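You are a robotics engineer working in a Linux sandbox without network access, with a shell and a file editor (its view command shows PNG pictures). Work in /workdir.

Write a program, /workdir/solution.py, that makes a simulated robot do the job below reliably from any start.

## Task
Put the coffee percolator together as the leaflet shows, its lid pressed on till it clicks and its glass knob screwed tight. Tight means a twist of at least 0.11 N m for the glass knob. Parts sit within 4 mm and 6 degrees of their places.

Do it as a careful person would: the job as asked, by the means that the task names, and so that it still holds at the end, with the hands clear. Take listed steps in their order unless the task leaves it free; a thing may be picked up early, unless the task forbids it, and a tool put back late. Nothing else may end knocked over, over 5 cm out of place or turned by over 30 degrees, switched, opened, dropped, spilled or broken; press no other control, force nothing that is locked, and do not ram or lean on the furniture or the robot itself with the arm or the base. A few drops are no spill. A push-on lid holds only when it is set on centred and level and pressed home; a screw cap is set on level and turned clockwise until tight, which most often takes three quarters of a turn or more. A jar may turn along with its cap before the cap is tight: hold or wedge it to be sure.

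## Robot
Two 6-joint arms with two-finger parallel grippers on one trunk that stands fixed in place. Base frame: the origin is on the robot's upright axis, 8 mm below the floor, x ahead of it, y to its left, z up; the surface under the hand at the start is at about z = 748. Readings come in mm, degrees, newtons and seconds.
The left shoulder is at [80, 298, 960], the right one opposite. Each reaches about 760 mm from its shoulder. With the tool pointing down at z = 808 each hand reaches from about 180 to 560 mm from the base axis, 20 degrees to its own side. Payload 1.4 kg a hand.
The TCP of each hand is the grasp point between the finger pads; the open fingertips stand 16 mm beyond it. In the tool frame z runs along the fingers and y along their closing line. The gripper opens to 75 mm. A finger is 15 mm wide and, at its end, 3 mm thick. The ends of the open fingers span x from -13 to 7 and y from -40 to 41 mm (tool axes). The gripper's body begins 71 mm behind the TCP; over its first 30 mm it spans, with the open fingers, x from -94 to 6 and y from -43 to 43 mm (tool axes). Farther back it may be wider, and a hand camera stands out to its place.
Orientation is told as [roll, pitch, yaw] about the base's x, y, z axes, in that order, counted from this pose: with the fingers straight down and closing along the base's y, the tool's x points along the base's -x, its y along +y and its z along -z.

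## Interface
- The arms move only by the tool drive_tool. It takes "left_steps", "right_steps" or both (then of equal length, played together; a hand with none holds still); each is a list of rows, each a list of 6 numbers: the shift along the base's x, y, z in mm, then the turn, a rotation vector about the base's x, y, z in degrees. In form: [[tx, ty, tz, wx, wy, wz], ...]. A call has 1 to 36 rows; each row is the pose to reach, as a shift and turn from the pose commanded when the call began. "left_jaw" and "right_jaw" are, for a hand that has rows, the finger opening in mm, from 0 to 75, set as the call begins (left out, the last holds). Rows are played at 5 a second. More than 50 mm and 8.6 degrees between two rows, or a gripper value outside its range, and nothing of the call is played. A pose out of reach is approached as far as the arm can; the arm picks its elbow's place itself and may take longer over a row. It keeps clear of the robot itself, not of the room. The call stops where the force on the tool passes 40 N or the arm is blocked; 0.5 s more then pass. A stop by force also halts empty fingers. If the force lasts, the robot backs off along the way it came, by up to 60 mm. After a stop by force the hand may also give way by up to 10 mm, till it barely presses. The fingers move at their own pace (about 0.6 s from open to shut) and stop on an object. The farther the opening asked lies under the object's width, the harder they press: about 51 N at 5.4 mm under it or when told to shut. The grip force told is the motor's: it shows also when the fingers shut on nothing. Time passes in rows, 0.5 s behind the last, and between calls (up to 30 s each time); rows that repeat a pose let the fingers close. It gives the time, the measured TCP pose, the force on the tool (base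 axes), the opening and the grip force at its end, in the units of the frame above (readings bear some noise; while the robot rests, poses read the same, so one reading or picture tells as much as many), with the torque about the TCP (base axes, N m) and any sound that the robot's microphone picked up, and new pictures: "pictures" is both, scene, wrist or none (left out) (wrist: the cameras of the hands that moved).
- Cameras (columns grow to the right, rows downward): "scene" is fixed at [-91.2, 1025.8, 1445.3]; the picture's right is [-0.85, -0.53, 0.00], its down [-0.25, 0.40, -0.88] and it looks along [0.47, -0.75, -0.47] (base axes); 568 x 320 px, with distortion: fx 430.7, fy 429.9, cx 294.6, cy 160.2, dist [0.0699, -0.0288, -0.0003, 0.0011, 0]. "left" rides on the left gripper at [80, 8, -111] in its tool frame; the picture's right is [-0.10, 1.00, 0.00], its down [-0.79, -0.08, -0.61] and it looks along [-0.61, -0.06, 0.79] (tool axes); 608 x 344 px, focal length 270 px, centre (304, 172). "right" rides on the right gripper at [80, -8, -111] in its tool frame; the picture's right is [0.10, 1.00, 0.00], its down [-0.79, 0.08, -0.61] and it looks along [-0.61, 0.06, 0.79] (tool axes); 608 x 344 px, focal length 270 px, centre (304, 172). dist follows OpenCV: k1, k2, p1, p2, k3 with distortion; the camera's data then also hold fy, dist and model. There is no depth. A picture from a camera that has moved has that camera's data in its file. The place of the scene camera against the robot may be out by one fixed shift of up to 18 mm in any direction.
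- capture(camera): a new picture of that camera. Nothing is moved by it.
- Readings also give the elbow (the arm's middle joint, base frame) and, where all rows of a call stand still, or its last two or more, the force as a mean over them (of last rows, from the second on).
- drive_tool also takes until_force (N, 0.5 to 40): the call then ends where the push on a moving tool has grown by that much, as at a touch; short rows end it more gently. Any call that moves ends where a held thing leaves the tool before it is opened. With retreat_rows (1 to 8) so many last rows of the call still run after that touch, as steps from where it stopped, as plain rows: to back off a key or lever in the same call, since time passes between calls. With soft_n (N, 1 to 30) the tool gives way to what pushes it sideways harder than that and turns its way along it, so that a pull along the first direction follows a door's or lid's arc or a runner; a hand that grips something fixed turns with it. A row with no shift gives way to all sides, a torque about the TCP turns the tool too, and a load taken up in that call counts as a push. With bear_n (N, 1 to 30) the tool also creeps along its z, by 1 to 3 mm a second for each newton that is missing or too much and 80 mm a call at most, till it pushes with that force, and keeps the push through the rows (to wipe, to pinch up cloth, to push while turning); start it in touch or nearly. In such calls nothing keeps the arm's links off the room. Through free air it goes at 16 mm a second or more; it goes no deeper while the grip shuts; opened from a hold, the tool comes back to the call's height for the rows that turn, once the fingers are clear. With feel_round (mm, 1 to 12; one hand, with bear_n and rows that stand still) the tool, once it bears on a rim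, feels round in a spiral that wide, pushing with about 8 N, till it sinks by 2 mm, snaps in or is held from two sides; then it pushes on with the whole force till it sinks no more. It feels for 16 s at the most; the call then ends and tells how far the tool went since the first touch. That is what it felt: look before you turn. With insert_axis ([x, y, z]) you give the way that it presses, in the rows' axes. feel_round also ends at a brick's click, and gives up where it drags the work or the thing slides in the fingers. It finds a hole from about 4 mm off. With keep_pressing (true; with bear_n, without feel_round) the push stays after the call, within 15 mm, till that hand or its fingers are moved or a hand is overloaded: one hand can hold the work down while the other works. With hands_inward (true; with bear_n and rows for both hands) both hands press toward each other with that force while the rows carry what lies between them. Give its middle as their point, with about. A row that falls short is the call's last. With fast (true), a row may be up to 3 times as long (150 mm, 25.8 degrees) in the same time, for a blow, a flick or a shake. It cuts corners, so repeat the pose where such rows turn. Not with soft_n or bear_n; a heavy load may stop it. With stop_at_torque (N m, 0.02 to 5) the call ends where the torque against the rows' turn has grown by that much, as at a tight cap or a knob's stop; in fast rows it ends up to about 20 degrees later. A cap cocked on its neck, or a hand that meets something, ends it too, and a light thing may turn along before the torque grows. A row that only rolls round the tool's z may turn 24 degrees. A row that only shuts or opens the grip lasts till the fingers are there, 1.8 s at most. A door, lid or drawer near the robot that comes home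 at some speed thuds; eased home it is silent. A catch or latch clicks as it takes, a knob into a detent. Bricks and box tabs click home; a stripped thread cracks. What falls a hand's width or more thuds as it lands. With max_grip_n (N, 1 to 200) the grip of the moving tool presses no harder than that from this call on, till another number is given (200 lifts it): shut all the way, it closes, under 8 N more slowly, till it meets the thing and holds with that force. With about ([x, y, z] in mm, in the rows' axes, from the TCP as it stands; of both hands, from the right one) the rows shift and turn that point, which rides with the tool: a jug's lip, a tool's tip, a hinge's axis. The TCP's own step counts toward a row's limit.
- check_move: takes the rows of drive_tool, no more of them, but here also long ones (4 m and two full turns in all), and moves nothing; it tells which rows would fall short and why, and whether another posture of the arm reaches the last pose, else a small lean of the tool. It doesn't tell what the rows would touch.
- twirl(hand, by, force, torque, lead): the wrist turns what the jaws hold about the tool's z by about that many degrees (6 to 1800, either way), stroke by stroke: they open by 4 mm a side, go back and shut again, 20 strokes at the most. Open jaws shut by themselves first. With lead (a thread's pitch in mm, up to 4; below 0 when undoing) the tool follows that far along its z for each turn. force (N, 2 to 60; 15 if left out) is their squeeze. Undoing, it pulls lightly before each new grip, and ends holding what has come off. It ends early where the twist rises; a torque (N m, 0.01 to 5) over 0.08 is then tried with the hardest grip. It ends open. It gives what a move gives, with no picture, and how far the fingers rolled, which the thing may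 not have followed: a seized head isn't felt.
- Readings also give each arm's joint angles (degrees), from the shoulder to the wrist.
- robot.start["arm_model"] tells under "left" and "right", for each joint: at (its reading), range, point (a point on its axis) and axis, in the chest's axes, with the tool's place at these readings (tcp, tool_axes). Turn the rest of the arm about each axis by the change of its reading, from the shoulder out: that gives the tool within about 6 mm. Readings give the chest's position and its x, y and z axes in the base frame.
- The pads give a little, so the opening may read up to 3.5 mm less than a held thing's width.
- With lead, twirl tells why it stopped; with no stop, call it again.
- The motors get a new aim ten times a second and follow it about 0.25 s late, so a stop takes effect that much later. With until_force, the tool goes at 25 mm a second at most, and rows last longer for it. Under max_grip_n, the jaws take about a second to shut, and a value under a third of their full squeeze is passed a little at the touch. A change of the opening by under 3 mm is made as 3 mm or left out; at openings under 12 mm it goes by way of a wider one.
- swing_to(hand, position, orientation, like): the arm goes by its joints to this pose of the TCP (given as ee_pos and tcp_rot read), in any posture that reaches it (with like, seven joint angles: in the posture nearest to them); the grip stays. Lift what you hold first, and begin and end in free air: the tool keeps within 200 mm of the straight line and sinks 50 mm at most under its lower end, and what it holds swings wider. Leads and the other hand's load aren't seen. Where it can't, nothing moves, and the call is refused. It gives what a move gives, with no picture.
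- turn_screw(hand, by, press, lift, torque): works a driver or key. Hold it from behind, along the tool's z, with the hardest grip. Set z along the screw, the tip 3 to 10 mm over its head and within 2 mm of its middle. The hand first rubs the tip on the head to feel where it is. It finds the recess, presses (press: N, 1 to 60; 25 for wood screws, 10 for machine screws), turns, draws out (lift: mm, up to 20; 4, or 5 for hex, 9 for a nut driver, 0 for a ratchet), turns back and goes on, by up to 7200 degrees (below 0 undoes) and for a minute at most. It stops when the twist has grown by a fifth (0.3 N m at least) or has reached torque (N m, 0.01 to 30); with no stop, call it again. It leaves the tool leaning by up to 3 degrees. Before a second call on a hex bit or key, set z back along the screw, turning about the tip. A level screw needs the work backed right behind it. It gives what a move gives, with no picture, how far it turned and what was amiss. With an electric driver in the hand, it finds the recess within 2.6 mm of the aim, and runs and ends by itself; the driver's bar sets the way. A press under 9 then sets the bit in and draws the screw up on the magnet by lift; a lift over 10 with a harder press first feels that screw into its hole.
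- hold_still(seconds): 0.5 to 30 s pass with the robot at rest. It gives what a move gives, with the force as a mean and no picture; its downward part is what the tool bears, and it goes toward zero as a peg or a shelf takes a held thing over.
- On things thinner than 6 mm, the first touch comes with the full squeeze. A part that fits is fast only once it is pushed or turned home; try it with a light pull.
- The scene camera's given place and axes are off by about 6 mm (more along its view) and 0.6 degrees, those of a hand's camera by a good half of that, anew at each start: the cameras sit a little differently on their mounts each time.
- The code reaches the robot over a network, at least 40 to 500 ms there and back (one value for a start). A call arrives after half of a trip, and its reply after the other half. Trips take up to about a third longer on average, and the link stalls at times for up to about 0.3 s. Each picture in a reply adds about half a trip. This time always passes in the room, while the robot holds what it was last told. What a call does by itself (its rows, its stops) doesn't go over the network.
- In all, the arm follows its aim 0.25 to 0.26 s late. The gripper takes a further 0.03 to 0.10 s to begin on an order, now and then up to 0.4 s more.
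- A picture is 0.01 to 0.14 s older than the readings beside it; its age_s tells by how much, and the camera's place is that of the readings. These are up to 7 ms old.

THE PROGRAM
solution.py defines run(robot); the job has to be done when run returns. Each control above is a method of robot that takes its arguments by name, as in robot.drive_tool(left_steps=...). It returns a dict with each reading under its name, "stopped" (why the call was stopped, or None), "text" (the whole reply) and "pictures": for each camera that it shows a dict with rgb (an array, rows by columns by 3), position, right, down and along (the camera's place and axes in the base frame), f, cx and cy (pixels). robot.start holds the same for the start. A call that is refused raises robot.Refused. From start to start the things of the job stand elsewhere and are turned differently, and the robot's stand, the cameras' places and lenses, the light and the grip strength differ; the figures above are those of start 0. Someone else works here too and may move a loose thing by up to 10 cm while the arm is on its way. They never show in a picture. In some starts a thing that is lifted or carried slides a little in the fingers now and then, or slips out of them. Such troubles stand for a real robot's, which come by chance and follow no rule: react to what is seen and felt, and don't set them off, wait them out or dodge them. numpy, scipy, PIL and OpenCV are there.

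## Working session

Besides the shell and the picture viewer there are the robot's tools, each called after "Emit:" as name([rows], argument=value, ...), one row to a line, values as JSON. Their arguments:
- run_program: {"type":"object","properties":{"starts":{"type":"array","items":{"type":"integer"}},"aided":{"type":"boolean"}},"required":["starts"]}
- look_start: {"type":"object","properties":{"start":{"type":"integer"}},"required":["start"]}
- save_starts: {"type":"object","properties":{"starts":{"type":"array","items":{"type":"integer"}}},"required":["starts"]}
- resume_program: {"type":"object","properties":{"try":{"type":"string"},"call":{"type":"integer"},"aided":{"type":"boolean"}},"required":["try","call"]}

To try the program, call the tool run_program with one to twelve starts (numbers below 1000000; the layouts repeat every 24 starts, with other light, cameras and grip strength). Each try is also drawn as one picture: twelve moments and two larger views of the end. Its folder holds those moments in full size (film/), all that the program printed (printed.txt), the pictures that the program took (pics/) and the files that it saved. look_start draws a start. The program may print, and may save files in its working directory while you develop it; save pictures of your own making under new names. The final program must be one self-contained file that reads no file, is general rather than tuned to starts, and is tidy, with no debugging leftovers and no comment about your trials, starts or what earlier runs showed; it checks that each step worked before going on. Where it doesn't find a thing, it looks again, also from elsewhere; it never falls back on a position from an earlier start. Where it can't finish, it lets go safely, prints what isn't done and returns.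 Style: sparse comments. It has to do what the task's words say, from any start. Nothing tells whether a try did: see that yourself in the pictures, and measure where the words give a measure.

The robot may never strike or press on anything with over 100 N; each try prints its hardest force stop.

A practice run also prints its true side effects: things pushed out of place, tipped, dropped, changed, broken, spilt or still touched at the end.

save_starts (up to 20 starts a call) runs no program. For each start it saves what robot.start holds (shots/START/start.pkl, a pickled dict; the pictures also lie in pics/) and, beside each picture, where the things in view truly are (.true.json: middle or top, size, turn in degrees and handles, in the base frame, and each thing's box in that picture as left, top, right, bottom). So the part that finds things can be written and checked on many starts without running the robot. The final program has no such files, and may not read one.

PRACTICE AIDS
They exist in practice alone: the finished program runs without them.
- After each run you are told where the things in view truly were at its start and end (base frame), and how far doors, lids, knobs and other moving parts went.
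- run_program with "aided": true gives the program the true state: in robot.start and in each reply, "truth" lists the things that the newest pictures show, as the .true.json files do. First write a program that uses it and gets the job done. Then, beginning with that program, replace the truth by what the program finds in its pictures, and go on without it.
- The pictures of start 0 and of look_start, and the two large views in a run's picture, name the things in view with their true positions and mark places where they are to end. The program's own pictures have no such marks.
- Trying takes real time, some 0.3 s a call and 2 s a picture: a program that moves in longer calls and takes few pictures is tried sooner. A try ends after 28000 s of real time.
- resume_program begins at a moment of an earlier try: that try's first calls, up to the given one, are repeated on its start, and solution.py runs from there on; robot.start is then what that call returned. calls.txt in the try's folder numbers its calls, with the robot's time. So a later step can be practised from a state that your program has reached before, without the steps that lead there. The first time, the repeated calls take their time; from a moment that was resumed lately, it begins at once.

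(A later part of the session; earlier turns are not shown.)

```bash
cd /workdir && cat mod/40_scene.py mod/50_plan.py
```

```text
# ---------------------------------------------------------------- the table and what is on it

AREA_LOW, AREA_HIGH = np.array([180, -520]), np.array([940, 520])
CELL = 5
HANDLE = np.array([(70, 0, 119), (85, 0, 119), (100, 0, 105), (100, 0, 90), (100, 0, 75), (100, 0, 60), (85, 0, 42), (70, 0, 42)])
SPOUT = np.array([(-62, 0, 130), (-68, 0, 136), (-60, 5, 136), (-60, -5, 136)])
POSTS = {POT: [(0, 60, 152), (75, 13, 128), (97, 13, 128), (-66, 17, 143)], STEM: [(0, 34, 10), (0, 12, 160)],
         LID: [(0, 57, 15), (0, 35, 22), (0, 13, 39)], PLATE: [(0, 46, 3), (0, 11, 15)]}
IMPOSSIBLE = 1000


class Scene:
    def __init__(self, arms):
        self.arms = arms
        self.table = 742.0
        self.things = {}
        self.sightings = []
        self.handle = 0.0
        self.crown = []
        self.bare = np.zeros((AREA_HIGH - AREA_LOW) // CELL, bool)
        self.room = np.zeros(self.bare.shape)

    def others(self, shape):
        return [thing for thing in self.things.values() if thing.shape is not shape]

    def places(self, step):
        return grid(*(np.arange(low, high, step) for low, high in zip(AREA_LOW, AREA_HIGH)), [self.table])

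    def refine(self, doubts=(20, 20)):
        for doubt in doubts:
            self.table = adjust(self.sightings, self.table, self.arms, doubt=doubt)

    def spot_alone(self, view, shape):
        """Finds a coloured part in a single view whose place is only roughly known."""
        places = likely_places([view], shape, self.places(5))
        for place in peaks(places, likeness([view], shape, places), 1, 0):
            ray = place + shape.height / 2 * UP - view.X[:3, 3]
            places = place + grid(span(12, 2), span(12, 2), span(0.12, 0.03)) @ np.array([(1, 0, 0), (0, 1, 0), ray])
            scores = likeness([view], shape, places)
            thing = Thing(shape, pose(places[scores.argmax()]), (30, 30, 20, 3, 3, 1), False)
            found = fit([view], [thing], self.table, sigmas=(4, 3, 2, 2, 1.5, 1, 0.8), slack=0.01)
            if scores.max() > 0.2 and quality(found, thing) > 0.5 and found[0].share > 0.6:
                return found
        return []

    def calibrate(self, views):
        """Finds the arms' errors from the coloured parts, seen from several places."""
        self.sightings = []
        for shape in (POT, LID, FILTER, RING):
            found = [s for view in views for s in self.spot_alone(view, shape)]
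            groups = [[s for s in found if norm(s.thing.foot - lead.thing.foot) < 50] for lead in found]
            group = max(groups, key=len, default=[])
            if len(group) > 1:
                thing = Thing(shape, pose(np.mean([s.thing.foot for s in group], 0)))
                for s in group:
                    s.thing = thing
                self.sightings += group
        self.refine((1e5, 1e3, 100, 20, 20))
        for view in views:
            view.update()

    def search(self, views, shape, places):
        """The best match of a shape standing at one of the places: its score, the thing and its sightings."""
        others = self.others(shape)
        for other in others:
            if other.on_table:
                places = places[norm((places - other.foot)[:, :2], axis=1) > shape.radius + other.shape.radius - 8]
        places = likely_places(views, shape, places)
        best = (0, None)
        for place in peaks(places, likeness(views, shape, places, others), 3, 15):
            close = place + grid(span(3, 1), span(3, 1), [0])
            scores = likeness(views, shape, close, others)
            if scores.max() > best[0]:
                best = scores.max(), close[scores.argmax()]
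        if best[1] is None:
            return 0, None, []
        thing = Thing(shape, pose(best[1]))
        return best[0], thing, fit(views, [thing], self.table, others, (2, 1.5, 1, 0.8), slack=1.0)

    def find(self, views, shape, near=None, reach=0, enough=0.22):
        """Looks for a part on the table, everywhere or around a place, and notes where it is."""
        places = self.places(3) if near is None else grid(span(reach, 2), span(reach, 2), [0]) + (*near[:2], self.table)
        score, thing, found = self.search(views, shape, places)
        say('  find', shape.name, score, thing and thing.foot, thing and quality(found, thing))  # DEV
        if score <= enough:
            return None
        self.things[shape] = thing
        return found

    def learn(self, sightings, views):
        self.sightings += [s for s in sightings if s.quality > 0.5 and s.thing.shape not in (SPRING, KNOB)]
        self.refine()
        for view in views:
            view.update()

    def find_handle(self, views):
        angles = np.arange(0, 360, 3)
        pot = self.things[POT]
        spots = np.array([apply(pose(pot.foot, (0, 0, angle)), np.vstack([HANDLE, SPOUT])) for angle in angles])
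        scores = np.zeros(len(angles))
        for view in views:
            at = view.index(view.pixels(spots))
            blue = view.layers[BLUE][at] / 127 - view.layers[TABLE][at] / 127 - 0.3
            scores += (blue * view.without(self.things.values())[at]).sum(1)
        self.handle = angles[scores.argmax()]

    def map_table(self, views):
        """Notes where bare table was seen or a part stands, and how far each place is from anything else."""
        places = self.places(CELL)
        bare = self.bare.ravel()
        for view in views:
            at = view.index(view.pixels(places))
            steep = unit(view.X[:3, 3] - places)[:, 2] > 0.5
            bare |= view.clear[at] & steep & (view.layers[TABLE][at] > 80)
        for thing in self.things.values():
            bare |= norm((places - thing.foot)[:, :2], axis=1) < thing.shape.radius + 9
        closed = cv2.morphologyEx(self.bare.astype("u1"), cv2.MORPH_CLOSE, np.ones((3, 3), "u1"))
        self.room = cv2.distanceTransform(np.pad(closed, 1), cv2.DIST_L2, 5)[1:-1, 1:-1] * CELL

    def room_at(self, points):
        cells = np.clip(np.round((points[..., :2] - AREA_LOW) / CELL).astype(int), 0, np.array(self.room.shape) - 1)
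        return self.room[cells[..., 0], cells[..., 1]]

    def posts_of(self, shape, foot, turn=0):
        """A part as upright cylinders: x, y, radius and top."""
        own = POSTS.get(shape, [(0, shape.radius, shape.height + 2)]) + (self.crown if shape is POT else [])
        return np.array([(*(foot + away * direction(self.handle + turn))[:2], r, self.table + z) for away, r, z in own])

    def posts(self, but=()):
        posts = [self.posts_of(shape, thing.foot) for shape, thing in self.things.items() if shape not in but]
        return np.vstack([(0, 0, 90, 1500), *posts])

    def strangeness(self, points):
        """A cost for points that are low over places which are not bare."""
        return 4 * np.sqrt(((points[:, 2] < self.table + 55) & (self.room_at(points) == 0)).sum())


def gap_to(points, posts):
    aside = np.hypot(points[:, :1] - posts[:, 0], points[:, 1:2] - posts[:, 1]) - posts[:, 2]
    return np.maximum(aside, points[:, 2:] - posts[:, 3]).min()


def nearness(gap):
    return max(14 - gap, 0) ** 2 / 2 + IMPOSSIBLE * (gap < 3)


# ---------------------------------------------------------------- planning

FINGERTIP = np.array([6.8, 0, 12.8])
BACK = pose((0, 0, -55))
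PITCHES = np.r_[15:45:3, 45:57:1.5, 57:80:3]
STEM_TIP, NECK_TOP = 161.0, 180.0
RELAY_COST = 45


@dataclass
class Handling:
    """How a part is gripped, and the heights of its foot as it meets what is in the pot, is let go and sits."""
    grips: tuple
    width: float
    force: float
    steepest: float
    meets: float
    let_go: float
    sits: float


HANDLING = {
    POT: Handling((128,), 16, 200, 0, 0, 0, 0),
    STEM: Handling((128,), 12, 40, 54, 150, 4, 4),
    SPRING: Handling((6, 13), 15, 15, 50, STEM_TIP, 122, 70),
    BASKET: Handling((20, 28), 15, 40, 50, STEM_TIP, 118, 90),
    FILTER: Handling((15, 24), 22, 30, 45, STEM_TIP, 108, 93),
    PLATE: Handling((5, 7.5), 22, 40, 50, STEM_TIP, 137, 130),
    LID: Handling((23.5, 29), 26, 40, 36, 150, 142, 142),
    RING: Handling((2,), 42, 200, 50, NECK_TOP, 176, 162),
    KNOB: Handling((5, 10), 41, 25, 36, NECK_TOP, 178, 170.1),
}


def filled(pieces):
    points = np.vstack([(piece[:, None] * s + piece * (1 - s)).reshape(-1, 3) for piece in pieces for s in (0.17, 0.33, 0.5)])
    return thinned(np.vstack([*pieces, points]))


def thinned(points):
    return points[np.unique(np.round(points / 14), axis=0, return_index=True)[1]]


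@lru_cache
def hand_points(opening):
    return filled([*hand_pieces(opening), *CAMERA_PIECES, grid((-80, -8), (-36, 36), (-275, -200))])


def forearm_points(arm, X):
    elbow, wrist = (frame[:3, 3] for frame in chain(arm.side, solve_joints(arm.side, X)[0])[2:4])
    aside = 30 * direction(bearing(wrist - elbow) + 90)
    return np.vstack([np.linspace(elbow, wrist, 10) - 35 * UP + side * aside for side in (-1, 0, 1)])


def strain(arm, X):
    """A cost for poses near or past the arm's limits."""
    ideal = X.copy()
    ideal[..., :3, 3] -= arm.errors[:3]
    q, stretch = solve_joints(arm.side, ideal)
    q = q - (arm.errors.reshape(7, 6)[:6, 3:] * JOINT_AXES).sum(1)
    past = np.maximum(np.maximum(JOINT_LOW - q, q - JOINT_HIGH).max(-1) * 4, np.maximum(stretch - FULL_STRETCH, 200 - stretch))
    return np.maximum(past + 24, 0) ** 2 / 40 + IMPOSSIBLE * (past > 0)


def grasp_pose(place, heading, pitch):
    X = tool_pose((0, 0, 0), heading, pitch)
    return shifted(X, place - apply(X, FINGERTIP) - 1.5 * direction(heading))


def sweep(points, *poses):
    steps = [between(A, B, s) for A, B in zip(poses, poses[1:])
             for s in np.linspace(0, 1, 2 + int(distance(A, B) / 25))[1:]]
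    return np.vstack([apply(X, points) for X in steps])


def way_up(arm, X, points, posts, level):
    """The cost and end of the best straight way from X to where the hand and its load are above this level."""
    rise = level - apply(X, points)[:, 2].min()
    if rise <= 0:
        return 0, X
    inward = bearing(arm.root - X[:3, 3])
    options = []
    for back, aside in [(0, 0), *product((25, 60, 100, 160), (0, -50, 50))]:
        end = shifted(X, rise * UP + back * direction(inward + aside))
        cost = 3 * strain(arm, end) + back / 50
        if cost < IMPOSSIBLE:
            cost += nearness(gap_to(sweep(points, X, end), posts))
        options.append((cost, end))
        if cost < 4:
            break
    return min(options, key=first)


def route(scene, arm, start, goal, points, heights=()):
    """The cost and poses of a way that leads over everything, or at one of the given heights if that is clear."""
    posts = scene.posts()
    options = []
    for level in (*np.add(scene.table, heights), max(posts[1:, 3].max(initial=0), scene.table + 160) + 30):
        (up, A), (down, B) = (way_up(arm, X, points, posts, level) for X in (start, goal))
        across = sweep(points, A, B)
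        cost = up + down + nearness(gap_to(across, posts) - 4) + scene.strangeness(across) + (level - scene.table) / 30
        options.append((cost, [X for X in (A, B) if X is not start and X is not goal] + [goal]))
    return min(options, key=first)


def work_costs(arm, shape, pot_foot):
    """For each pitch, the cost of putting the part into a pot that stands there."""
    handling = HANDLING[shape]
    X = pose(pot_foot + handling.grips[0] * UP, (0, 0, bearing(pot_foot - arm.root))) @ UPRIGHT_GRASPS
    costs = sum(strain(arm, shifted(X, height * UP)) for height in (handling.let_go, max(handling.meets, STEM_TIP) + 32))
    return costs + IMPOSSIBLE * (PITCHES > handling.steepest)


UPRIGHT_GRASPS = np.array([grasp_pose(np.zeros(3), 0, pitch) for pitch in PITCHES])


@dataclass(eq=False)
class Grasp:
    arm: Arm
    X: np.ndarray
    pitch: int
    height: float
    cost: float
    points: np.ndarray


def grasps(scene, shape, foot):
    """All ways to reach a part that stands there, cheapest first. The pot is taken by the side of its rim."""
    handling = HANDLING[shape]
    approach = thinned(np.vstack([hand_points(handling.width + 22) - (0, 0, back) for back in (0, 22, 44, 66)]))
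    options = []
    for arm, aside, height, side in product(scene.arms, span(60, 12), handling.grips, (-54, 54) if shape is POT else (0,)):
        heading = bearing(foot - arm.root) + aside
        poses = pose(foot + height * UP + side * direction(heading + 90), (0, 0, heading)) @ UPRIGHT_GRASPS
        costs = (abs(PITCHES - (40 if shape in (POT, STEM) else 24)) / 6) ** 1.5 + (aside / 25) ** 2 + 2 * strain(arm, poses)
        costs += 3 * (height - handling.grips[0]) + max(-arm.side * foot[1], 0) / 30
        if shape is POT:
            costs += IMPOSSIBLE * (abs(np.cos((heading - scene.handle) * RAD)) < 0.55)
        for pitch in np.flatnonzero(costs < IMPOSSIBLE):
            X = poses[pitch]
            points = np.vstack([apply(X, approach), forearm_points(arm, X)])
            camera = apply(X, CAMERA_PIECES[0])[:, 2].min() - scene.table
            cost = costs[pitch] + max(10 - camera, 0) ** 2 / 4 + IMPOSSIBLE * (camera < 2) + scene.strangeness(points)
            options.append(Grasp(arm, X, pitch, height, cost, points[points[:, 2] < max(scene.table + 230, X[2, 3])]))
    return sorted(options, key=lambda grasp: grasp.cost)


def best_grasp(options, shape, posts, pot_foot=None):
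    """The cheapest grasp among the posts, and its cost. Given the pot's place, it must also serve to put the part in."""
    best, work = (IMPOSSIBLE, None), {}
    for grasp in options:
        cost = grasp.cost
        if cost >= best[0]:
            break
        if pot_foot is not None:
            if grasp.arm not in work:
                work[grasp.arm] = work_costs(grasp.arm, shape, pot_foot)
            cost += work[grasp.arm][grasp.pitch]
        if cost < best[0]:
            best = min(best, (cost + nearness(gap_to(grasp.points, posts)), grasp), key=first)
    return best


class Outlook:
    """Rates how hard the rest of the job would be with one thing standing elsewhere."""

    def __init__(self, scene, moved):
        self.scene, self.moved = scene, moved
        self.parts = [shape for shape in PARTS if shape in scene.things or shape is moved]
        self.options, self.posts = {}, {}
        for i, shape in enumerate(self.parts):
            self.posts[shape] = scene.posts([moved, *self.parts[:i + 1]])
            if shape is not moved:
                options = grasps(scene, shape, scene.things[shape].foot)
                for grasp in options:
                    grasp.cost += min(nearness(gap_to(grasp.points, self.posts[shape])), 2 * RELAY_COST)
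                self.options[shape] = sorted(options, key=lambda grasp: grasp.cost)

    def reach_cost(self, places):
        near, far = np.sort([norm((places - arm.root)[..., :2], axis=-1) for arm in self.scene.arms], 0)
        cost = np.maximum(abs(near - 420) - 50, 0) ** 2 / 300
        return cost + np.maximum(far - 540, 0) ** 2 / 600 * (self.moved is POT)

    def cost(self, foot, turn=0):
        own = self.scene.posts_of(self.moved, foot, turn)
        pot_foot = foot if self.moved is POT else self.scene.things[POT].foot
        total = self.reach_cost(foot)
        for shape in self.parts:
            if shape is self.moved:
                return total + best_grasp(grasps(self.scene, shape, foot), shape, self.posts[shape], pot_foot)[0]
            direct = best_grasp(self.options[shape], shape, own, pot_foot)[0]
            total += direct if direct < RELAY_COST else min(direct, RELAY_COST + best_grasp(self.options[shape], shape, own)[0], 300)
        return total

    def free_places(self, count):
        places, posts = self.scene.places(10), self.scene.posts([self.moved])
        gap = (norm(places[:, None, :2] - posts[:, :2], axis=2) - posts[:, 2]).min(1) - self.moved.radius
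        room = self.scene.room_at(places) - self.moved.radius
        costs = self.reach_cost(places) + np.maximum(70 - gap, 0) ** 2 / 100 + np.maximum(45 - room, 0) ** 2 / 60
        return peaks(places, (gap > 14) * (room > 8) / (1 + costs), count, 25 if self.moved is POT else 50)


def stand_for(scene, outlook, arm, start, Z):
    """The best place to set down a thing that is held as Z: its cost, the poses that lead there and the turn."""
    shape, held = outlook.moved, start @ Z
    body = np.vstack([shape.hull, apply(pose(turn=(0, 0, scene.handle - bearing(held[:3, 0]))), np.vstack([HANDLE, SPOUT]))])
    points = np.vstack([hand_points(HANDLING[shape].width + 22), apply(Z, body if shape is POT else shape.hull)])
    posts, options = scene.posts(), []
    for foot in outlook.free_places(40 if shape is POT else 8):
        later = None
        for aside in (0, -20, 20, -40, 40):
            heading = bearing(foot - arm.root) + aside
            X, turn = pose(foot + 14 * UP, (0, 0, heading)) @ inv(Z), heading - bearing(held[:3, 0])
            near = np.vstack([apply(shifted(X, -14 * UP), points), apply(X @ BACK, hand_points(50))])
            cost = strain(arm, X) + nearness(gap_to(near, posts)) + scene.strangeness(near) + abs(aside) / 20
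            if cost < IMPOSSIBLE:
                later = outlook.cost(foot, turn) if later is None or shape is POT else later
                options.append((cost + later + norm(foot - held[:3, 3]) / 60, X, turn))
    best = (3 * IMPOSSIBLE, None, 0)
    for cost, X, turn in sorted(options, key=first)[:40]:
        if cost < best[0]:
            way, poses = route(scene, arm, start, X, points, (14, 60))
            best = min(best, (cost + way, poses, turn), key=first)
    return best


def looking_at(arm, target, heading, pitch, away):
    X = tool_pose((0, 0, 0), heading, pitch)
    return shifted(X, target - apply(X @ arm.mount, away * unit(np.array([0, -0.12, 1]))))


def hands_gap(points, others):
    return cKDTree(others).query(points, distance_upper_bound=200)[0].min()


def lookout(scene, arm, target, busy, heading_of_other):
    """A pose from which this arm sees the target well and from the side, clear of the other hand's points."""
    points, posts, busy = hand_points(75), scene.posts(), thinned(busy)
    options = []
    for aside, pitch, away in product(span(45, 15), (20, 30, 40), (250, 280, 320, 370, 430)):
        heading = bearing(target - arm.root) + aside
        X = looking_at(arm, target, heading, pitch, away)
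        cost = strain(arm, X) + away / 20 + abs(pitch - 27) / 5 + abs(aside) / 20 + 20 * np.cos((heading - heading_of_other) * RAD) ** 2
        if cost < min(options, key=first, default=[IMPOSSIBLE])[0]:
            cost += nearness(gap_to(apply(X, points), posts) - 12) + nearness(hands_gap(apply(X, points), busy) - 35)
        options.append((cost, X))
    return min(options, key=first)[1]
```

```bash
cd /workdir && cat mod/60_job.py dev/head.py dev/e0.py
```

```text
# ---------------------------------------------------------------- the job

SURVEY = ((-35, 250, 1005, 5, 0), (-38, 400, 1005, 15, 0), (-5, 400, 1005, 15, 0), (-20, 440, 985, 20, -20))
SEARCH_ORDER = (POT, LID, FILTER, RING, BASKET, PLATE, STEM, KNOB, SPRING)


class Job:
    def __init__(self, robot):
        self.body = Body(robot)
        self.arms = [Arm(name, self.body) for name in ("left", "right")]
        self.scene = Scene(self.arms)
        self.stack = {}

    def other(self, arm):
        return self.arms[arm is self.arms[0]]

    def look(self, arm):
        view = View(self.body.call("capture", camera=arm.name), arm, self.other(arm))
        log('view', arm.name, self.body.reply, [(a.errors.copy(), a.mount, a.table_tint) for a in self.arms], self.scene.table)  # DEV
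        return view

    def travel(self, arm, goal, jaw=None, load=None, **options):
        points = hand_points(round(max(arm.opening, jaw or 0)))
        if load:
            points = np.vstack([points, load_points(*load)])
        poses = route(self.scene, arm, goal, points)
        other = self.other(arm)
        if hands_gap(apply(other.tool, hand_points(75)), sweep(points, arm.tool, *poses)) < 40:
            self.park(other)
        arm.move(*poses, jaw=jaw, **options)

    def park(self, arm):
        home = tool_pose((270, 350 * arm.side, 1000), 8 * arm.side, 8)
        if norm(arm.tool[:3, 3] - home[:3, 3]) > 25:
            arm.move(*route(self.scene, arm, home, hand_points(75)))

    def survey(self):
        scene, views = self.scene, []
        for arm in self.arms:
            raised = [shifted(arm.tool, (-40, 0, 100))] if arm.tool[2, 3] < 960 else []
            arm.move(*raised, tool_pose((290, 300 * arm.side, 1000), 0, 4), jaw=75)
            views.append(self.look(arm))
        for arm in self.arms:
            for angle, away, height, pitch, aside in SURVEY:
                place = arm.root + away * direction(angle * arm.side) + height * UP
                arm.move(tool_pose(place, (angle + aside) * arm.side, pitch), jaw=0)
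                views.append(self.look(arm))
            arm.move(tool_pose((270, 350 * arm.side, 1000), 8 * arm.side, 8), jaw=40)
            views.append(self.look(arm))
            own = [view for view in views if view.arm is arm]
            fit_mount(own)
            for view in own:
                view.update()
            fit_table_tint(own, scene.table)
        for _ in range(2):
            scene.calibrate(views)
        for shape in SEARCH_ORDER:
            if found := scene.find(views, shape):
                scene.sightings = [s for s in scene.sightings if s.thing.shape is not shape]
                scene.learn(found, views)
        scene.find_handle(views)
        scene.map_table(views)
        say('table', scene.table, 'handle', scene.handle)  # DEV

    def pick(self, shape):
        scene, handling = self.scene, HANDLING[shape]
        options = grasps(scene, self.arms, shape, scene.things[POT].foot)
        if not options:
            raise Setback(f"the {shape.name} is out of reach")
        cost, arm, X = options[0]
        say(shape.name, arm.name, 'cost', cost, 'pitch', tilt(X @ DOWNWARD), self.body.reply['clock'])  # DEV
        old = scene.things[shape]
        self.travel(arm, X @ pose((0, 0, -55)), jaw=handling.width + 22)
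        view = self.look(arm)
        thing = Thing(shape, old.X, (2, 2, 0.2, 0.1, 0.1, 1))
        found = fit([view], [thing], scene.table, scene.others(shape), (5, 4, 3, 2, 1.5, 1, 0.8))
        show(view, [thing], 'pre')  # DEV
        say('  pre', quality(found, thing), view.station.fix, thing.foot - old.foot, likeness([view], shape, thing.foot[None]))  # DEV
        X = shifted(X, thing.foot - old.foot) @ inv(motion(view.station.fix))
        arm.move(X, step=15)
        arm.nudge(X, FINGERTIP, (1.5, 1.5, 1.2, 1, 1, 3))
        view = self.look(arm)
        found = fit([view], [thing], scene.table, scene.others(shape), slack=2)
        show(view, [thing], 'at')  # DEV
        Z = arm.mount @ inv(view.X) @ thing.X
        say('  at', quality(found, thing), view.station.fix, 'tip', apply(inv(Z), FINGERTIP))  # DEV
        arm.grip(0, handling.force)
        say('  grip', arm.opening, self.body.reply[arm.name + '_grasp_force'])  # DEV
        Z[1, 3] = 0
        del scene.things[shape]
        arm.move(shifted(X, 12 * UP), shifted(X @ pose((0, 0, -40)), 20 * UP), step=20)
        return arm, self.in_hand(self.look(arm), shape, Z)

    def in_hand(self, view, shape, Z):
        tool = view.tool
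        held = Thing(shape, tool @ Z, (2, 2, 2, 2, 2, 1), False)
        found = fit([view], [held], self.scene.table, sigmas=(5, 4, 3, 2, 1.5, 1, 0.8), slack=0.01)
        show(view, [held], 'held')  # DEV
        say('  held', quality(found, held), twist(inv(tool @ Z) @ held.X), (inv(tool) @ held.X)[1, 2:])  # DEV
        return inv(tool) @ held.X

    def holding_at(self, arm, Z, foot):
        """The tool pose that holds the part upright with its foot at this place."""
        X = inv(Z)
        heading = bearing(X[:3, 1]) - 90
        return pose(foot, (0, 0, bearing(foot - arm.root) - heading)) @ X

    def see_pot(self, views, reach=12):
        scene = self.scene
        for shape in self.stack:
            scene.things.pop(shape, None)
        found = scene.find(views, POT, scene.things[POT].foot, reach, 0.05)
        for shape, offset in self.stack.items():
            scene.things[shape] = Thing(shape, shifted(scene.things[POT].X, offset), (3, 3, 3, 1, 1, 1), False)
        return found

    def place(self, arm, shape, Z):
        scene, handling, helper = self.scene, HANDLING[shape], self.other(arm)
        pot = scene.things[POT]
        axis = self.stack[STEM] * (1, 1, 0) if shape in (SPRING, BASKET, FILTER, PLATE) else np.zeros(3)
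        above, inside = (self.holding_at(arm, Z, pot.foot + z * UP) for z in (handling.meets + 25, handling.let_go))
        busy = sweep(hand_points(50), above, inside, above @ pose((0, 0, -60)))
        self.travel(helper, lookout(scene, helper, pot.foot + 150 * UP, busy, bearing(pot.foot - arm.root)), jaw=75)
        self.see_pot([self.look(helper)])
        pot = scene.things[POT]
        self.travel(arm, self.holding_at(arm, Z, pot.foot + (handling.meets + 25) * UP), load=(shape, Z))
        stops = {STEM: (158, 9), FILTER: (150, 134)}.get(shape, (handling.meets + 6,))
        fix = np.eye(4)
        for height in stops:
            arm.move(self.holding_at(arm, Z, pot.foot + axis + (height + 1) * UP) @ inv(fix), step=12)
            for attempt in range(5):
                views = [self.look(arm), self.look(helper)]
                Z = self.in_hand(views[0], shape, Z) if shape is not STEM else Z
                held = Thing(shape, arm.tool @ fix @ Z, (2, 2, 2, 1.5, 1.5, 1), False)
                found = fit(views, [pot, held], scene.table, scene.things.values())
                for view in views: show(view, [pot, held], 'align')  # DEV
                fix = inv(arm.tool) @ views[0].tool
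                Z = inv(arm.tool @ fix) @ held.X
                error = pot.foot + axis + height * UP - held.foot
                say('  align', error, 'tilt', tilt(held.X), [round(float(s.quality), 2) for s in found], twist(fix), true_rel(self, shape))  # DEV
                if norm(error[:2]) < 0.8 and abs(error[2]) < 3 and tilt(held.X) < 2:
                    break
                arm.nudge(self.holding_at(arm, Z, held.foot + error) @ inv(fix), Z[:3, 3], (0.45, 0.45, 2, 0.8, 0.8, 4))
        q = arm.q
        start = apply(arm.tool, Z[:3, 3])
        arm.follow(q + np.outer((4, 8, 12), (0, 1, 0, 0, 0, 0)) / -arm.levers(q, Z[:3, 3])[2, 1], free=False)
        say('  dip', apply(arm.tool, Z[:3, 3]) - start)  # DEV
        if handling.let_go < height - 14:
            arm.move(self.holding_at(arm, Z, pot.foot + axis + handling.let_go * UP) @ inv(fix), step=6, free=False)
        say('  down', apply(arm.tool @ fix, Z[:3, 3]) - pot.foot - axis)  # DEV
        for a in self.arms: show(self.look(a), [], 'down')  # DEV
        say('   true', true_rel(self, shape), true_rel(self, STEM))  # DEV
        arm.grip(handling.width + 12)
        self.stack[shape] = axis + handling.sits * UP
        clear = shifted(arm.tool, (pot.foot[2] + max(handling.sits + shape.height, 160) + 30 - arm.tool[2, 3]) * UP)
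        arm.move(clear, step=15)
        arm.move(looking_at(arm, pot.foot + 150 * UP, bearing(pot.foot - arm.root), 20, 230), jaw=75)
        self.inspect(shape)

    def inspect(self, shape):
        scene = self.scene
        views = [self.look(arm) for arm in self.arms]
        self.see_pot(views)
        pot, stem, part = (scene.things[s] for s in (POT, STEM, shape))
        stem.slack = (5, 5, 1, 0.2, 0.2, 1)
        things = list(dict.fromkeys([pot, stem, part]))
        found = fit(views, things, scene.table, scene.things.values(), (5, 4, 3, 2, 1.5, 1, 0.8))
        for view in views: show(view, [scene.things[s] for s in (POT, *self.stack)], 'inspect')  # DEV
        self.stack[STEM] = stem.top - STEM.height * UP - pot.foot
        say('  inspect', part.foot - pot.foot, tilt(part.X), 'stem', self.stack[STEM], [round(float(quality(found, t)), 2) for t in things], true_rel(self, shape), true_rel(self, STEM))  # DEV
        scene.learn([s for s in found if s.thing is pot], views)


def run(robot):
    job = Job(robot)
    job.survey()
    for shape in PARTS:
        arm, Z = job.pick(shape)
        job.place(arm, shape, Z)
import pickle as _pk
_F=open('log.pkl','wb');_T=open('log.txt','w')
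np.set_printoptions(precision=2,suppress=True,linewidth=200)
def log(*a):
    _pk.dump(a,_F);_F.flush()
def say(*a):
    print(*[round(float(x),2) if isinstance(x,(float,np.floating)) else x for x in a],file=_T,flush=True)
_N={'percolator pot':POT,'pump stem':STEM,'stem spring':SPRING,'coffee basket':BASKET,'mesh filter':FILTER,'spreader plate':PLATE,'percolator lid':LID,'seal ring':RING,'glass knob':KNOB}
def true_rel(job,shape):
    T={_N[t['name']]:t for t in job.body.reply.get('truth') or [] if t['name'] in _N}
    if POT not in T or shape not in T: return ''
    f=lambda t:np.r_[t['centre'][:2],t['foot_top_z'][0]]
    return 'T%s t%s'%((f(T[shape])-f(T[POT])+12*direction(T[POT]['yaw'])).round(1),T[shape]['tilt'])
_K=[0]
def show(v,things,tag):
    import os
    os.makedirs('my',exist_ok=True);scale=2
    im=cv2.resize((255*(v.rgb/255)**.8).astype('u1'),None,fx=scale,fy=scale,interpolation=cv2.INTER_CUBIC)
    for t in things:
        Z=inv(v.X)@t.X;eye=inv(Z)[:3,3];P,_=t.shape.edges(eye,4*norm(eye)/v.f);x=apply(Z,P);uv=v.project(x);ok=v.clear[v.index(uv)]&(x[:,2]>20)
        for o in things:
            if o is not t: I=inv(o.X)@t.X;ok&=~o.shape.hides(apply(I,P),apply(I,eye))
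        for q in (uv[ok]+.5)*scale-.5: cv2.circle(im,tuple(np.round(q*4).astype(int)),2,(0,255,0),-1,cv2.LINE_AA,2)
    _K[0]+=1;cv2.imwrite('my/%03d_%s_%s.jpg'%(_K[0],tag,v.arm.name[0]),im[::-1,::-1,::-1])
    print('#%d'%_K[0],end='',file=_T)
_C=[0]
def called(control,r):
    _C[0]+=1
    t=r['text']
    if r.get('stopped'): say('  !stopped',_C[0],r['stopped'])
    for line in t.split('\n'):
        if any(w in line.lower() for w in ('sound','click','thud','crack','heard','approached')): say('  !',_C[0],line[:300])
class _P(_pk.Pickler):
    def persistent_id(s,o):
        if isinstance(o,Body): return 'BODY'
        if isinstance(o,Shape) or isinstance(o,type):
            for k,v in globals().items():
                if v is o and k.isidentifier() and k!='Rotation': return k
def checkpoint(job,tag):
    with open('ck_%d.pkl'%_C[0],'wb') as f: _P(f).dump(job)
    say('== ck',_C[0],tag,job.body.reply['clock'])
def restore(robot,path):
    body=Body(robot)
    class U(_pk.Unpickler):
        def persistent_load(s,k): return body if k=='BODY' else globals()[k]
    _C[0]=int(path.split('_')[-1][:-4])
    return U(open(path,'rb')).load()
def truth(job,shape):
    for t in job.body.reply.get('truth') or []:
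        if _N.get(t['name']) is shape: return t['centre'],t['foot_top_z'],'yaw',t['yaw'],'tilt',t['tilt']
def held_thing(shape,X):
    return Thing(shape,X,(3,0.6,3,0.6,4,1),False,HANDLING[shape].grip_height+4)
def measure(job,arm,shape,Z,tag,base=None):
    sc=job.scene;pot=base or sc.things[POT]
    own,aside=views=[job.look(arm),job.look(job.other(arm))]
    held=held_thing(shape,own.tool@Z)
    pots=[Thing(pot.shape,pose(pot.foot),(3,3,2,.4,.4,1),False,150) for v in views]
    for v,p in zip(views,pots):
        seek([v],p,[held]);fit([v],[p],0,[held],slack=.01)
    pot=pots[0];d=pot.top-pots[1].top
    own.station.slack=(.01,)*6;aside.shift(d)
    seek(views,held,[pot])
    found=fit(views,[pot,held],sc.table)
    for v in views: show(v,[pot,held],tag)
    fix=np.eye(4);Z=inv(own.tool)@held.X;say('   d',d)
    H=pose(turn=(0,0,-bearing(pot.foot-arm.root)))[:3,:3]
    rel=inv(pot.X)@held.X
    say(tag,'rel',rel[:3,3],'(out,left)',(H@rel[:3,3])[:2],'lean',(H@rel[:3,2])[:2]/RAD,'potlean',(H@pot.X[:3,2])[:2]/RAD,[round(float(s.quality),2) for s in found],true_rel(job,shape),truth(job,POT)[2:],truth(job,shape)[2:4])
    return pot,held,fix,Z

def pick2(job,shape,hold=0,force=None):
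    sc=job.scene;hd=HANDLING[shape]
    cost,arm,X=grasps(sc,job.arms,shape,sc.things[POT].foot)[0]
    say(shape.name,arm.name,cost,tilt(X@DOWNWARD))
    old=sc.things[shape]
    job.travel(arm,X@pose((0,0,-55)),jaw=hd.width+22)
    views=[];thing=Thing(shape,old.X,(4,4,2.5,.3,.3,1),False)
    for k in range(4):
        views.append(job.look(arm))
        if k==0: seek(views,thing)
        found=fit(views[:1]+views[1:][-1:],[thing],sc.table,sc.others(shape),slack=.7)
        show(views[-1],[thing],'pick')
        goal=shifted(X,thing.foot-old.foot)@inv(motion(views[-1].station.fix))
        e=apply(goal,FINGERTIP)-apply(arm.tool,FINGERTIP)
        say(' pick',[round(float(s.quality),2) for s in found],thing.foot-old.foot,e)
        if k and abs(e).max()<1.5: break
        if k==0: arm.move(shifted(goal,2*UP),step=15)
        arm.nudge(goal,FINGERTIP,(1.2,1.2,1,2,2,6))
    Z=inv(views[-1].tool)@thing.X;Z[1,3]=0
    Z=Z@pose(turn=(0,0,bearing(inv(Z)[:3,1])-90))
    arm.grip(hold,force or hd.force);say(' grip',arm.opening,job.body.reply[arm.name+'_grasp_force'])
    del sc.things[shape]
    arm.move(shifted(goal,12*UP),shifted(goal@pose((0,0,-40)),20*UP),step=20)
    return arm,Z
def hover(job,arm,shape,Z,z,turn=0):
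    sc=job.scene;pot=Thing(CLOSED_POT,sc.things[POT].X);h=bearing(pot.foot-arm.root)+turn
    at=lambda foot:pose(foot,(0,0,h))@inv(Z)
    arm.move(*route(sc,arm,at(pot.foot+(z+30)*UP),np.vstack([hand_points(45),load_points(shape,Z)])))
    arm.move(at(pot.foot+(z+5)*UP),step=12)
    for k in range(4):
        pot,held,fix,Z=measure(job,arm,shape,Z,'hover',pot)
        L=arm.levers(arm.q,Z[:3,3])[:3,1]
        e=pot.top+(z-180)*L/L[2]-held.foot
        if norm(e[:2])<.8 and abs(e[2])<2.5: break
        arm.nudge(at(held.foot+e)@inv(fix),Z[:3,3],(.5,.5,2,1.2,1.2,8))
    return pot,held,fix,Z
def dip(arm,Z,d):
    q=arm.q
    arm.follow(q+np.outer((d/3,d*2/3,d),(0,1,0,0,0,0))/-arm.levers(q,Z[:3,3])[2,1],free=False)
```

```bash
cd /workdir && cat dev/e1.py dev/e2.py dev/e3.py dev/e5.py dev/layouts.py dev/lib.py dev/sh.py
```

```text
def held_thing(shape,X):
    return Thing(shape,X,(3,0.6,3,0.6,4,1),False,HANDLING[shape].grip_height+4)
def measure(job,arm,shape,Z,tag,base=None):
    sc=job.scene;pot=base or sc.things[POT]
    views=[job.look(arm),job.look(job.other(arm))]
    held=held_thing(shape,arm.tool@Z)
    seek(views[:1],held)
    held.slack=(3,1.5,3,1,4,1)
    pot=Thing(pot.shape,pose(pot.foot),(2,2,.3,1,1,1))
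    seek(views,pot,[held])
    found=fit(views,[pot,held],sc.table,[],(2,1.5,1,.8,.8))
    for v in views: show(v,[pot,held],tag)
    fix=inv(arm.tool)@views[0].tool;Z=inv(views[0].tool)@held.X
    H=pose(turn=(0,0,-bearing(pot.foot-arm.root)))[:3,:3]
    rel=inv(pot.X)@held.X
    say(tag,'rel',rel[:3,3],'(out,left)',(H@rel[:3,3])[:2],'lean',(H@rel[:3,2])[:2]/RAD,'potlean',(H@pot.X[:3,2])[:2]/RAD,[round(float(s.quality),2) for s in found],true_rel(job,shape),truth(job,POT))
    return pot,held,fix,Z
def run(robot):
    job=from15(robot,0);sc=job.scene
    arm,Z=job.pick(LID);helper=job.other(arm);pot=sc.things[POT]
    Z=Z@pose(turn=(0,0,bearing(inv(Z)[:3,1])-90))
    h=bearing(pot.foot-arm.root);out=direction(h);side=direction(h+90)
    def at(foot,lean): return pose(foot,-lean*side)@pose(turn=(0,0,h))@inv(Z)
    job.travel(arm,at(pot.foot+180*UP,5),load=(LID,Z))
    fix=np.eye(4);off=2.5*out+160*UP
    arm.move(at(pot.foot+off+3*UP,5),step=12)
    for k in range(4):
        pot,held,fix,Z=measure(job,arm,LID,Z,'hover')
        e=pot.top-150*UP+off-held.foot
        if norm(e[:2])<.8 and abs(e[2])<2.5: break
        arm.nudge(at(held.foot+e,5)@inv(fix),Z[:3,3],(.5,.5,2,1,1,8))
    c=pot.top-150*UP
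    q=arm.q
    arm.follow(q+np.outer((4,8,13),(0,1,0,0,0,0))/-arm.levers(q,Z[:3,3])[2,1],free=False)
    measure(job,arm,LID,Z,'dip')
    arm.move(at(c+146*UP,4)@inv(fix),at(c+142*UP,0)@inv(fix),step=4,push=(Z[:3,3],-1.2*out-3*UP))
    measure(job,arm,LID,Z,'level')
    q=arm.q
    for F in (10,18,26,34):
        arm.play([q+arm.lead_for(q,FINGERTIP,-f*UP) for f in (F-6,F-4,F-2,F,F)])
        r=job.body.reply
        say('press',F,r[arm.name+'_ft_force'],arm.q-q,apply(arm.tool,FINGERTIP)-apply(arm.tool_at(q),FINGERTIP))
        say(r['text'][-300:])
        measure(job,arm,LID,Z,'press')
    arm.play([arm.q+arm.lead_for(q,FINGERTIP,-f*UP) for f in (20,10,0)])
    arm.grip(45)
    arm.move(shifted(arm.tool,40*UP),step=15)
    arm.move(looking_at(arm,pot.foot+150*UP,h,20,200),jaw=75)
    for a in job.arms: show(job.look(a),[],'end')
    say(true_rel(job,LID),true_rel(job,STEM),truth(job,POT))
    checkpoint(job,'lid done')
    # reach test
    job.park(arm)
    for d in (640,660,670,675,680,685,690,695):
        X=tool_pose(arm.root+d*direction(10)+980*UP,10,62);q,st=solve_joints(arm.side,X)
        if d==640: arm.move(X)
        try: arm.play([q,q,q])
        except Setback as e: say(e)
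        say('reach',d,st,solve_joints(arm.side,arm.read_pose(job.body.reply))[1],q,arm.q)
def run(robot):
    job=restore(robot,'/workdir/runs/018_start42/ck_40.pkl');sc=job.scene;_C[0]=315
    job.body.call('hold_still',seconds=.5)
    sc.things[LID]=Thing(LID,shifted(sc.things[POT].X,142*UP),on_table=False)
    HANDLING[RING].grip_height=2
    arm,Z=pick2(job,RING,38,200)
    pot,held,fix,Z=hover(job,arm,RING,Z,185)
    dip(arm,Z,10);pot,held,fix,Z=measure(job,arm,RING,Z,'dip',pot)
    dip(arm,Z,9);pot,held,fix,Z=measure(job,arm,RING,Z,'dip',pot)
    say(job.body.reply[arm.name+'_ft_force'])
    arm.grip(56)
    arm.move(shifted(arm.tool,40*UP),step=15)
    arm.move(looking_at(arm,pot.foot+150*UP,bearing(pot.foot-arm.root),20,200),jaw=75)
    for a in job.arms: show(job.look(a),[],'end')
    say(true_rel(job,RING),true_rel(job,STEM),truth(job,POT))
    checkpoint(job,'ring done')
    k=sc.things[KNOB].foot
    job.travel(arm,looking_at(arm,k,bearing(k-arm.root),20,200),jaw=75)
    v=job.look(arm);sc.find([v],KNOB,k,110,.05);show(v,[sc.things[KNOB]],'knob');say(truth(job,KNOB))
    HANDLING[KNOB].grip_height=5
    arm,Z=pick2(job,KNOB)
    pot,held,fix,Z=hover(job,arm,KNOB,Z,185,0)
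    dip(arm,Z,12);pot,held,fix,Z=measure(job,arm,KNOB,Z,'dip',pot)
    job.x=arm,pot,held,fix,Z
    checkpoint(job,'knob on')
def run(robot):
    job=restore(robot,'/workdir/runs/021_start42/ck_390.pkl');sc=job.scene
    job.body.call('hold_still',seconds=.5)
    arm,pot,held,fix,Z=job.x;h=bearing(pot.foot-arm.root)
    c=held.foot.copy()
    at=lambda a:pose(c,(0,0,h+a))@inv(Z)
    say([round(float(strain(arm,at(a))),1) for a in range(-90,91,15)])
    a=0
    for stroke in range(7):
        while a>-44:
            track=np.array([arm.joints_for(at(b)) for b in np.arange(a-4.5,a-46,-4.5)]);a-=45
            aims,way=arm.led(track);aims=[q+arm.lead_for(q,Z[:3,3],-6*UP) for q in aims+aims[-1:]*2]
            arm.play(aims);r=job.body.reply
            v=job.look(job.other(arm))
            say(stroke,a,'lag',track[-1]-arm.q,'F',r[arm.name+'_ft_force'],'T',r[arm.name+'_wrist_torque'],'e',apply(arm.tool,Z[:3,3])-c,twist(arm.tool@inv(at(a)))[3:],true_rel(job,KNOB),truth(job,KNOB)[3],truth(job,LID)[3],truth(job,POT)[3])
        arm.play([arm.q]);arm.grip(58)
        c[2]=apply(arm.tool,Z[:3,3])[2]
        arm.follow(np.array([arm.joints_for(at(b)) for b in [*np.arange(a+10,45,10),42,45]]));a=45
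        arm.nudge(at(a),Z[:3,3],(1,1,1.5,2,2,8))
        pot,held,fix,Z2=measure(job,arm,KNOB,Z,'regrip',pot)
        c=held.foot.copy()
        arm.nudge(at(a),Z[:3,3],(1,1,1.5,2,2,8))
        arm.grip(0,25)
    arm.grip(58);arm.move(shifted(arm.tool,50*UP))
def run(robot):
    job=restore(robot,'/workdir/runs/021_start42/ck_390.pkl');sc=job.scene
    job.body.call('hold_still',seconds=.5)
    arm,pot,held,fix,Z=job.x;arm.aim=None;h=bearing(pot.foot-arm.root)
    c=apply(arm.tool,Z[:3,3])
    at=lambda a:pose(c,(0,0,h+a))@inv(Z)
    a=45
    for F in (2,6,10,14,18,22,26,30):
        track=np.array([arm.joints_for(at(b)) for b in np.arange(a-2,a-11,-2)]);a-=10
        aims,way=arm.led(track);aims=[q+arm.lead_for(q,Z[:3,3],-F*UP) for q in [arm.q]+aims+aims[-1:]*2]
        arm.play(aims);r=job.body.reply
        v=job.look(job.other(arm))
        say(F,a,'lag',track[-1]-arm.q,'F',r[arm.name+'_ft_force'],'T',r[arm.name+'_wrist_torque'],'e',apply(arm.tool,Z[:3,3])-c,true_rel(job,KNOB),truth(job,KNOB)[3],truth(job,LID)[3],truth(job,POT)[3],arm.opening)
    show(v,[],'a');show(job.look(arm),[],'a')
    say([job.body.call('hold_still',seconds=.5)[arm.name+'_wrist_torque'][2] for _ in range(8)])
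    arm.play([arm.q]);arm.grip(58);arm.move(shifted(arm.tool,50*UP))
import json,glob,os,numpy as np,pickle
names=['percolator pot','pump stem','stem spring','coffee basket','mesh filter','spreader plate','seal ring','percolator lid','glass knob']
def lay(s):
    T={}
    for c in ['scene','left','right']:
        for t in json.load(open(f'/workdir/shots/{s}/pics/000_{c}.true.json'))['things']: T[t['name']]=t
    return T
S=sorted(int(os.path.basename(d)) for d in glob.glob('/workdir/shots/*'))
if __name__=='__main__':
  for s in S:
    T=lay(s);B=lay(s%24)
    n=[k for k in names if k in T and k in B]
    a=np.array([complex(*B[k]['centre'][:2]) for k in n]);b=np.array([complex(*T[k]['centre'][:2]) for k in n])
    r=((b-b.mean())*np.conj(a-a.mean())).sum();r/=abs(r)
    d={k.split()[-1]:min(abs(complex(*T[k]['centre'][:2])-complex(60,y)) for y in(300,-300)) for k in names if k in T}
    print(s,'rot %.0f res %.0f'%(np.angle(r,1),abs(b-b.mean()-r*(a-a.mean())).max()),'pot',round(d['pot']),{k:round(v) for k,v in d.items() if v>640 and k!='pot'})
import os
os.environ['OPENBLAS_NUM_THREADS']='1'
import glob,pickle,sys,time
sys.path.insert(0,'/workdir')
from mont import mont
for _f in sorted(glob.glob('/workdir/mod/*.py')): exec(compile(open(_f).read(),_f,'exec'))
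cv2.setNumThreads(1)
np.set_printoptions(precision=2,suppress=True,linewidth=190)
NAMES={'percolator pot':POT,'pump stem':STEM,'stem spring':SPRING,'coffee basket':BASKET,'mesh filter':FILTER,'spreader plate':PLATE,'percolator lid':LID,'seal ring':RING,'glass knob':KNOB}
def truths(replies):
    T={}
    for r in replies:
        for t in r.get('truth') or []:
            if t['name'] in NAMES:
                s=NAMES[t['name']];T[s]=pose(np.r_[t['centre'][:2],t['foot_top_z'][0]]-direction(t['yaw'])*12*(s is POT),(0,0,t['yaw']))
    return T
def draw(v,things,scale=1,gamma=1):
    im=cv2.resize((255*(v.rgb/255)**gamma).astype('u1'),None,fx=scale,fy=scale,interpolation=cv2.INTER_CUBIC)
    for t in things:
        Z=inv(v.X)@t.X;eye=inv(Z)[:3,3];P,_=t.shape.edges(eye,4*norm(eye)/v.f/scale**.5);x=apply(Z,P);uv=v.project(x);ok=v.clear[v.index(uv)]&(x[:,2]>20)
        for o in things:
            if o is not t: I=inv(o.X)@t.X;ok&=~o.shape.hides(apply(I,P),apply(I,eye))
        for q in (uv[ok]+.5)*scale-.5: cv2.circle(im,tuple(np.round(q*4).astype(int)),2,(0,255,0),-1,cv2.LINE_AA,2)
    return im
def log(*a): pass
def say(*a): print(*[round(float(x),2) if isinstance(x,float) else x for x in a])
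def load(run):
    f=open(sorted(glob.glob(f'/workdir/runs/{run}/log.pkl'))[-1],'rb');L=[]
    try:
        while 1: L.append(pickle.load(f))
    except (EOFError,pickle.UnpicklingError): return L
def views_of(run):
    V=[]
    L=[l for l in load(run) if l[0]=='view']
    first={h:[l for l in L if l[1]==h][0][2] for h in('left','right')}
    for l in L:
        A=[Limb(h,first[h]) for h in('left','right')]
        for a,s in zip(A,l[3]): a.errors,a.mount,a.table_tint=s
        k=l[1]=='right';v=View(l[2],A[k],A[1-k]);v.table=l[4];v.reply=l[2];v.clock=l[2]['clock']
        v.T={NAMES[t['name']]:t for t in l[2].get('truth') or [] if t['name'] in NAMES};V.append(v)
    return V
def tfoot(t,s): return np.r_[t['centre'][:2],t['foot_top_z'][0]]-direction(t['yaw'])*13*(s is POT)
def rzmap(pairs,R,Z0,Z1,step=.25,arc=100,scale=3):
    rs=np.arange(1,R,step);zs=np.arange(Z1,Z0,-step);M=np.zeros((len(zs),len(rs)));N=M+1e-9
    for v,t in pairs:
        Z=inv(v.X)@t.X;eye=inv(Z)[:3,3]
        gx,gy=(cv2.Sobel(v.image,-1,*o,scale=1/8)/v.light[...,None] for o in((1,0),(0,1)))
        for a in bearing(eye)+np.linspace(-arc,arc,41):
            P=rs[None,:,None]*direction(a)+zs[:,None,None]*UP
            uv=v.project(apply(Z,P));n=unit(v.project(apply(Z,P+.1*direction(a+90)))-uv)
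            g=[cv2.remap(x,uv.astype('f4'),None,cv2.INTER_CUBIC) for x in(gx,gy)]
            e=norm(g[0]*n[...,1:]-g[1]*n[...,:1],axis=2)-1.5*norm(g[0]*n[...,:1]+g[1]*n[...,1:],axis=2)
            ok=v.clear[v.index(uv)];M+=np.sign(e)*np.sqrt(abs(e))*ok;N=N+ok
    M=M/(N+5);im=cv2.applyColorMap((np.clip(M/M.max(),0,1)**1.5*255).astype('u1'),cv2.COLORMAP_INFERNO)[...,::-1]
    im=np.ascontiguousarray(cv2.resize(im,None,fx=scale,fy=scale));k=scale/step
    for z in range(int(Z0//5+1)*5,int(Z1),5): cv2.putText(im,str(z),(6,int((Z1-z)*k)+4),0,.35,(255,255,255));cv2.line(im,(0,int((Z1-z)*k)),(5,int((Z1-z)*k)),(255,255,255))
    for r in range(5,int(R),5): cv2.putText(im,str(r),(int((r-1)*k)-5,16),0,.35,(255,255,255));cv2.line(im,(int((r-1)*k),0),(int((r-1)*k),5),(255,255,255))
    cv2.polylines(im,[np.array([((r-1)*k+1,(Z1-z)*k+1) for r,z in pairs[0][1].shape.profile]).astype('i4')],True,(0,255,255))
    return im
import sys,glob,cv2;sys.path.insert(0,'/workdir')
from mont import mont
d=sorted(glob.glob('/workdir/runs/'+sys.argv[1]))[-1]
ids=[]
for a in sys.argv[2].split(','):
    b=a.split('-');ids+=range(int(b[0]),int(b[-1])+1)
F=[f for i in ids for f in glob.glob(d+'/my/%03d_*'%i)]
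mode=sys.argv[3] if len(sys.argv)>3 else 'c'
ims=[cv2.imread(f) for f in F];lab=[f.split('/')[-1][:-4] for f in F]
if mode=='f': mont(ims,2,'/workdir/pics/m.png',.5,lab,False)
elif mode=='z': mont([i[208:,348:868] for i in ims],min(3,len(ims)),'/workdir/pics/m.png',1,lab,False)
else: mont([i[168:,348:868] for i in ims],min(5,len(ims)),'/workdir/pics/m.png',.6,lab,False)
```

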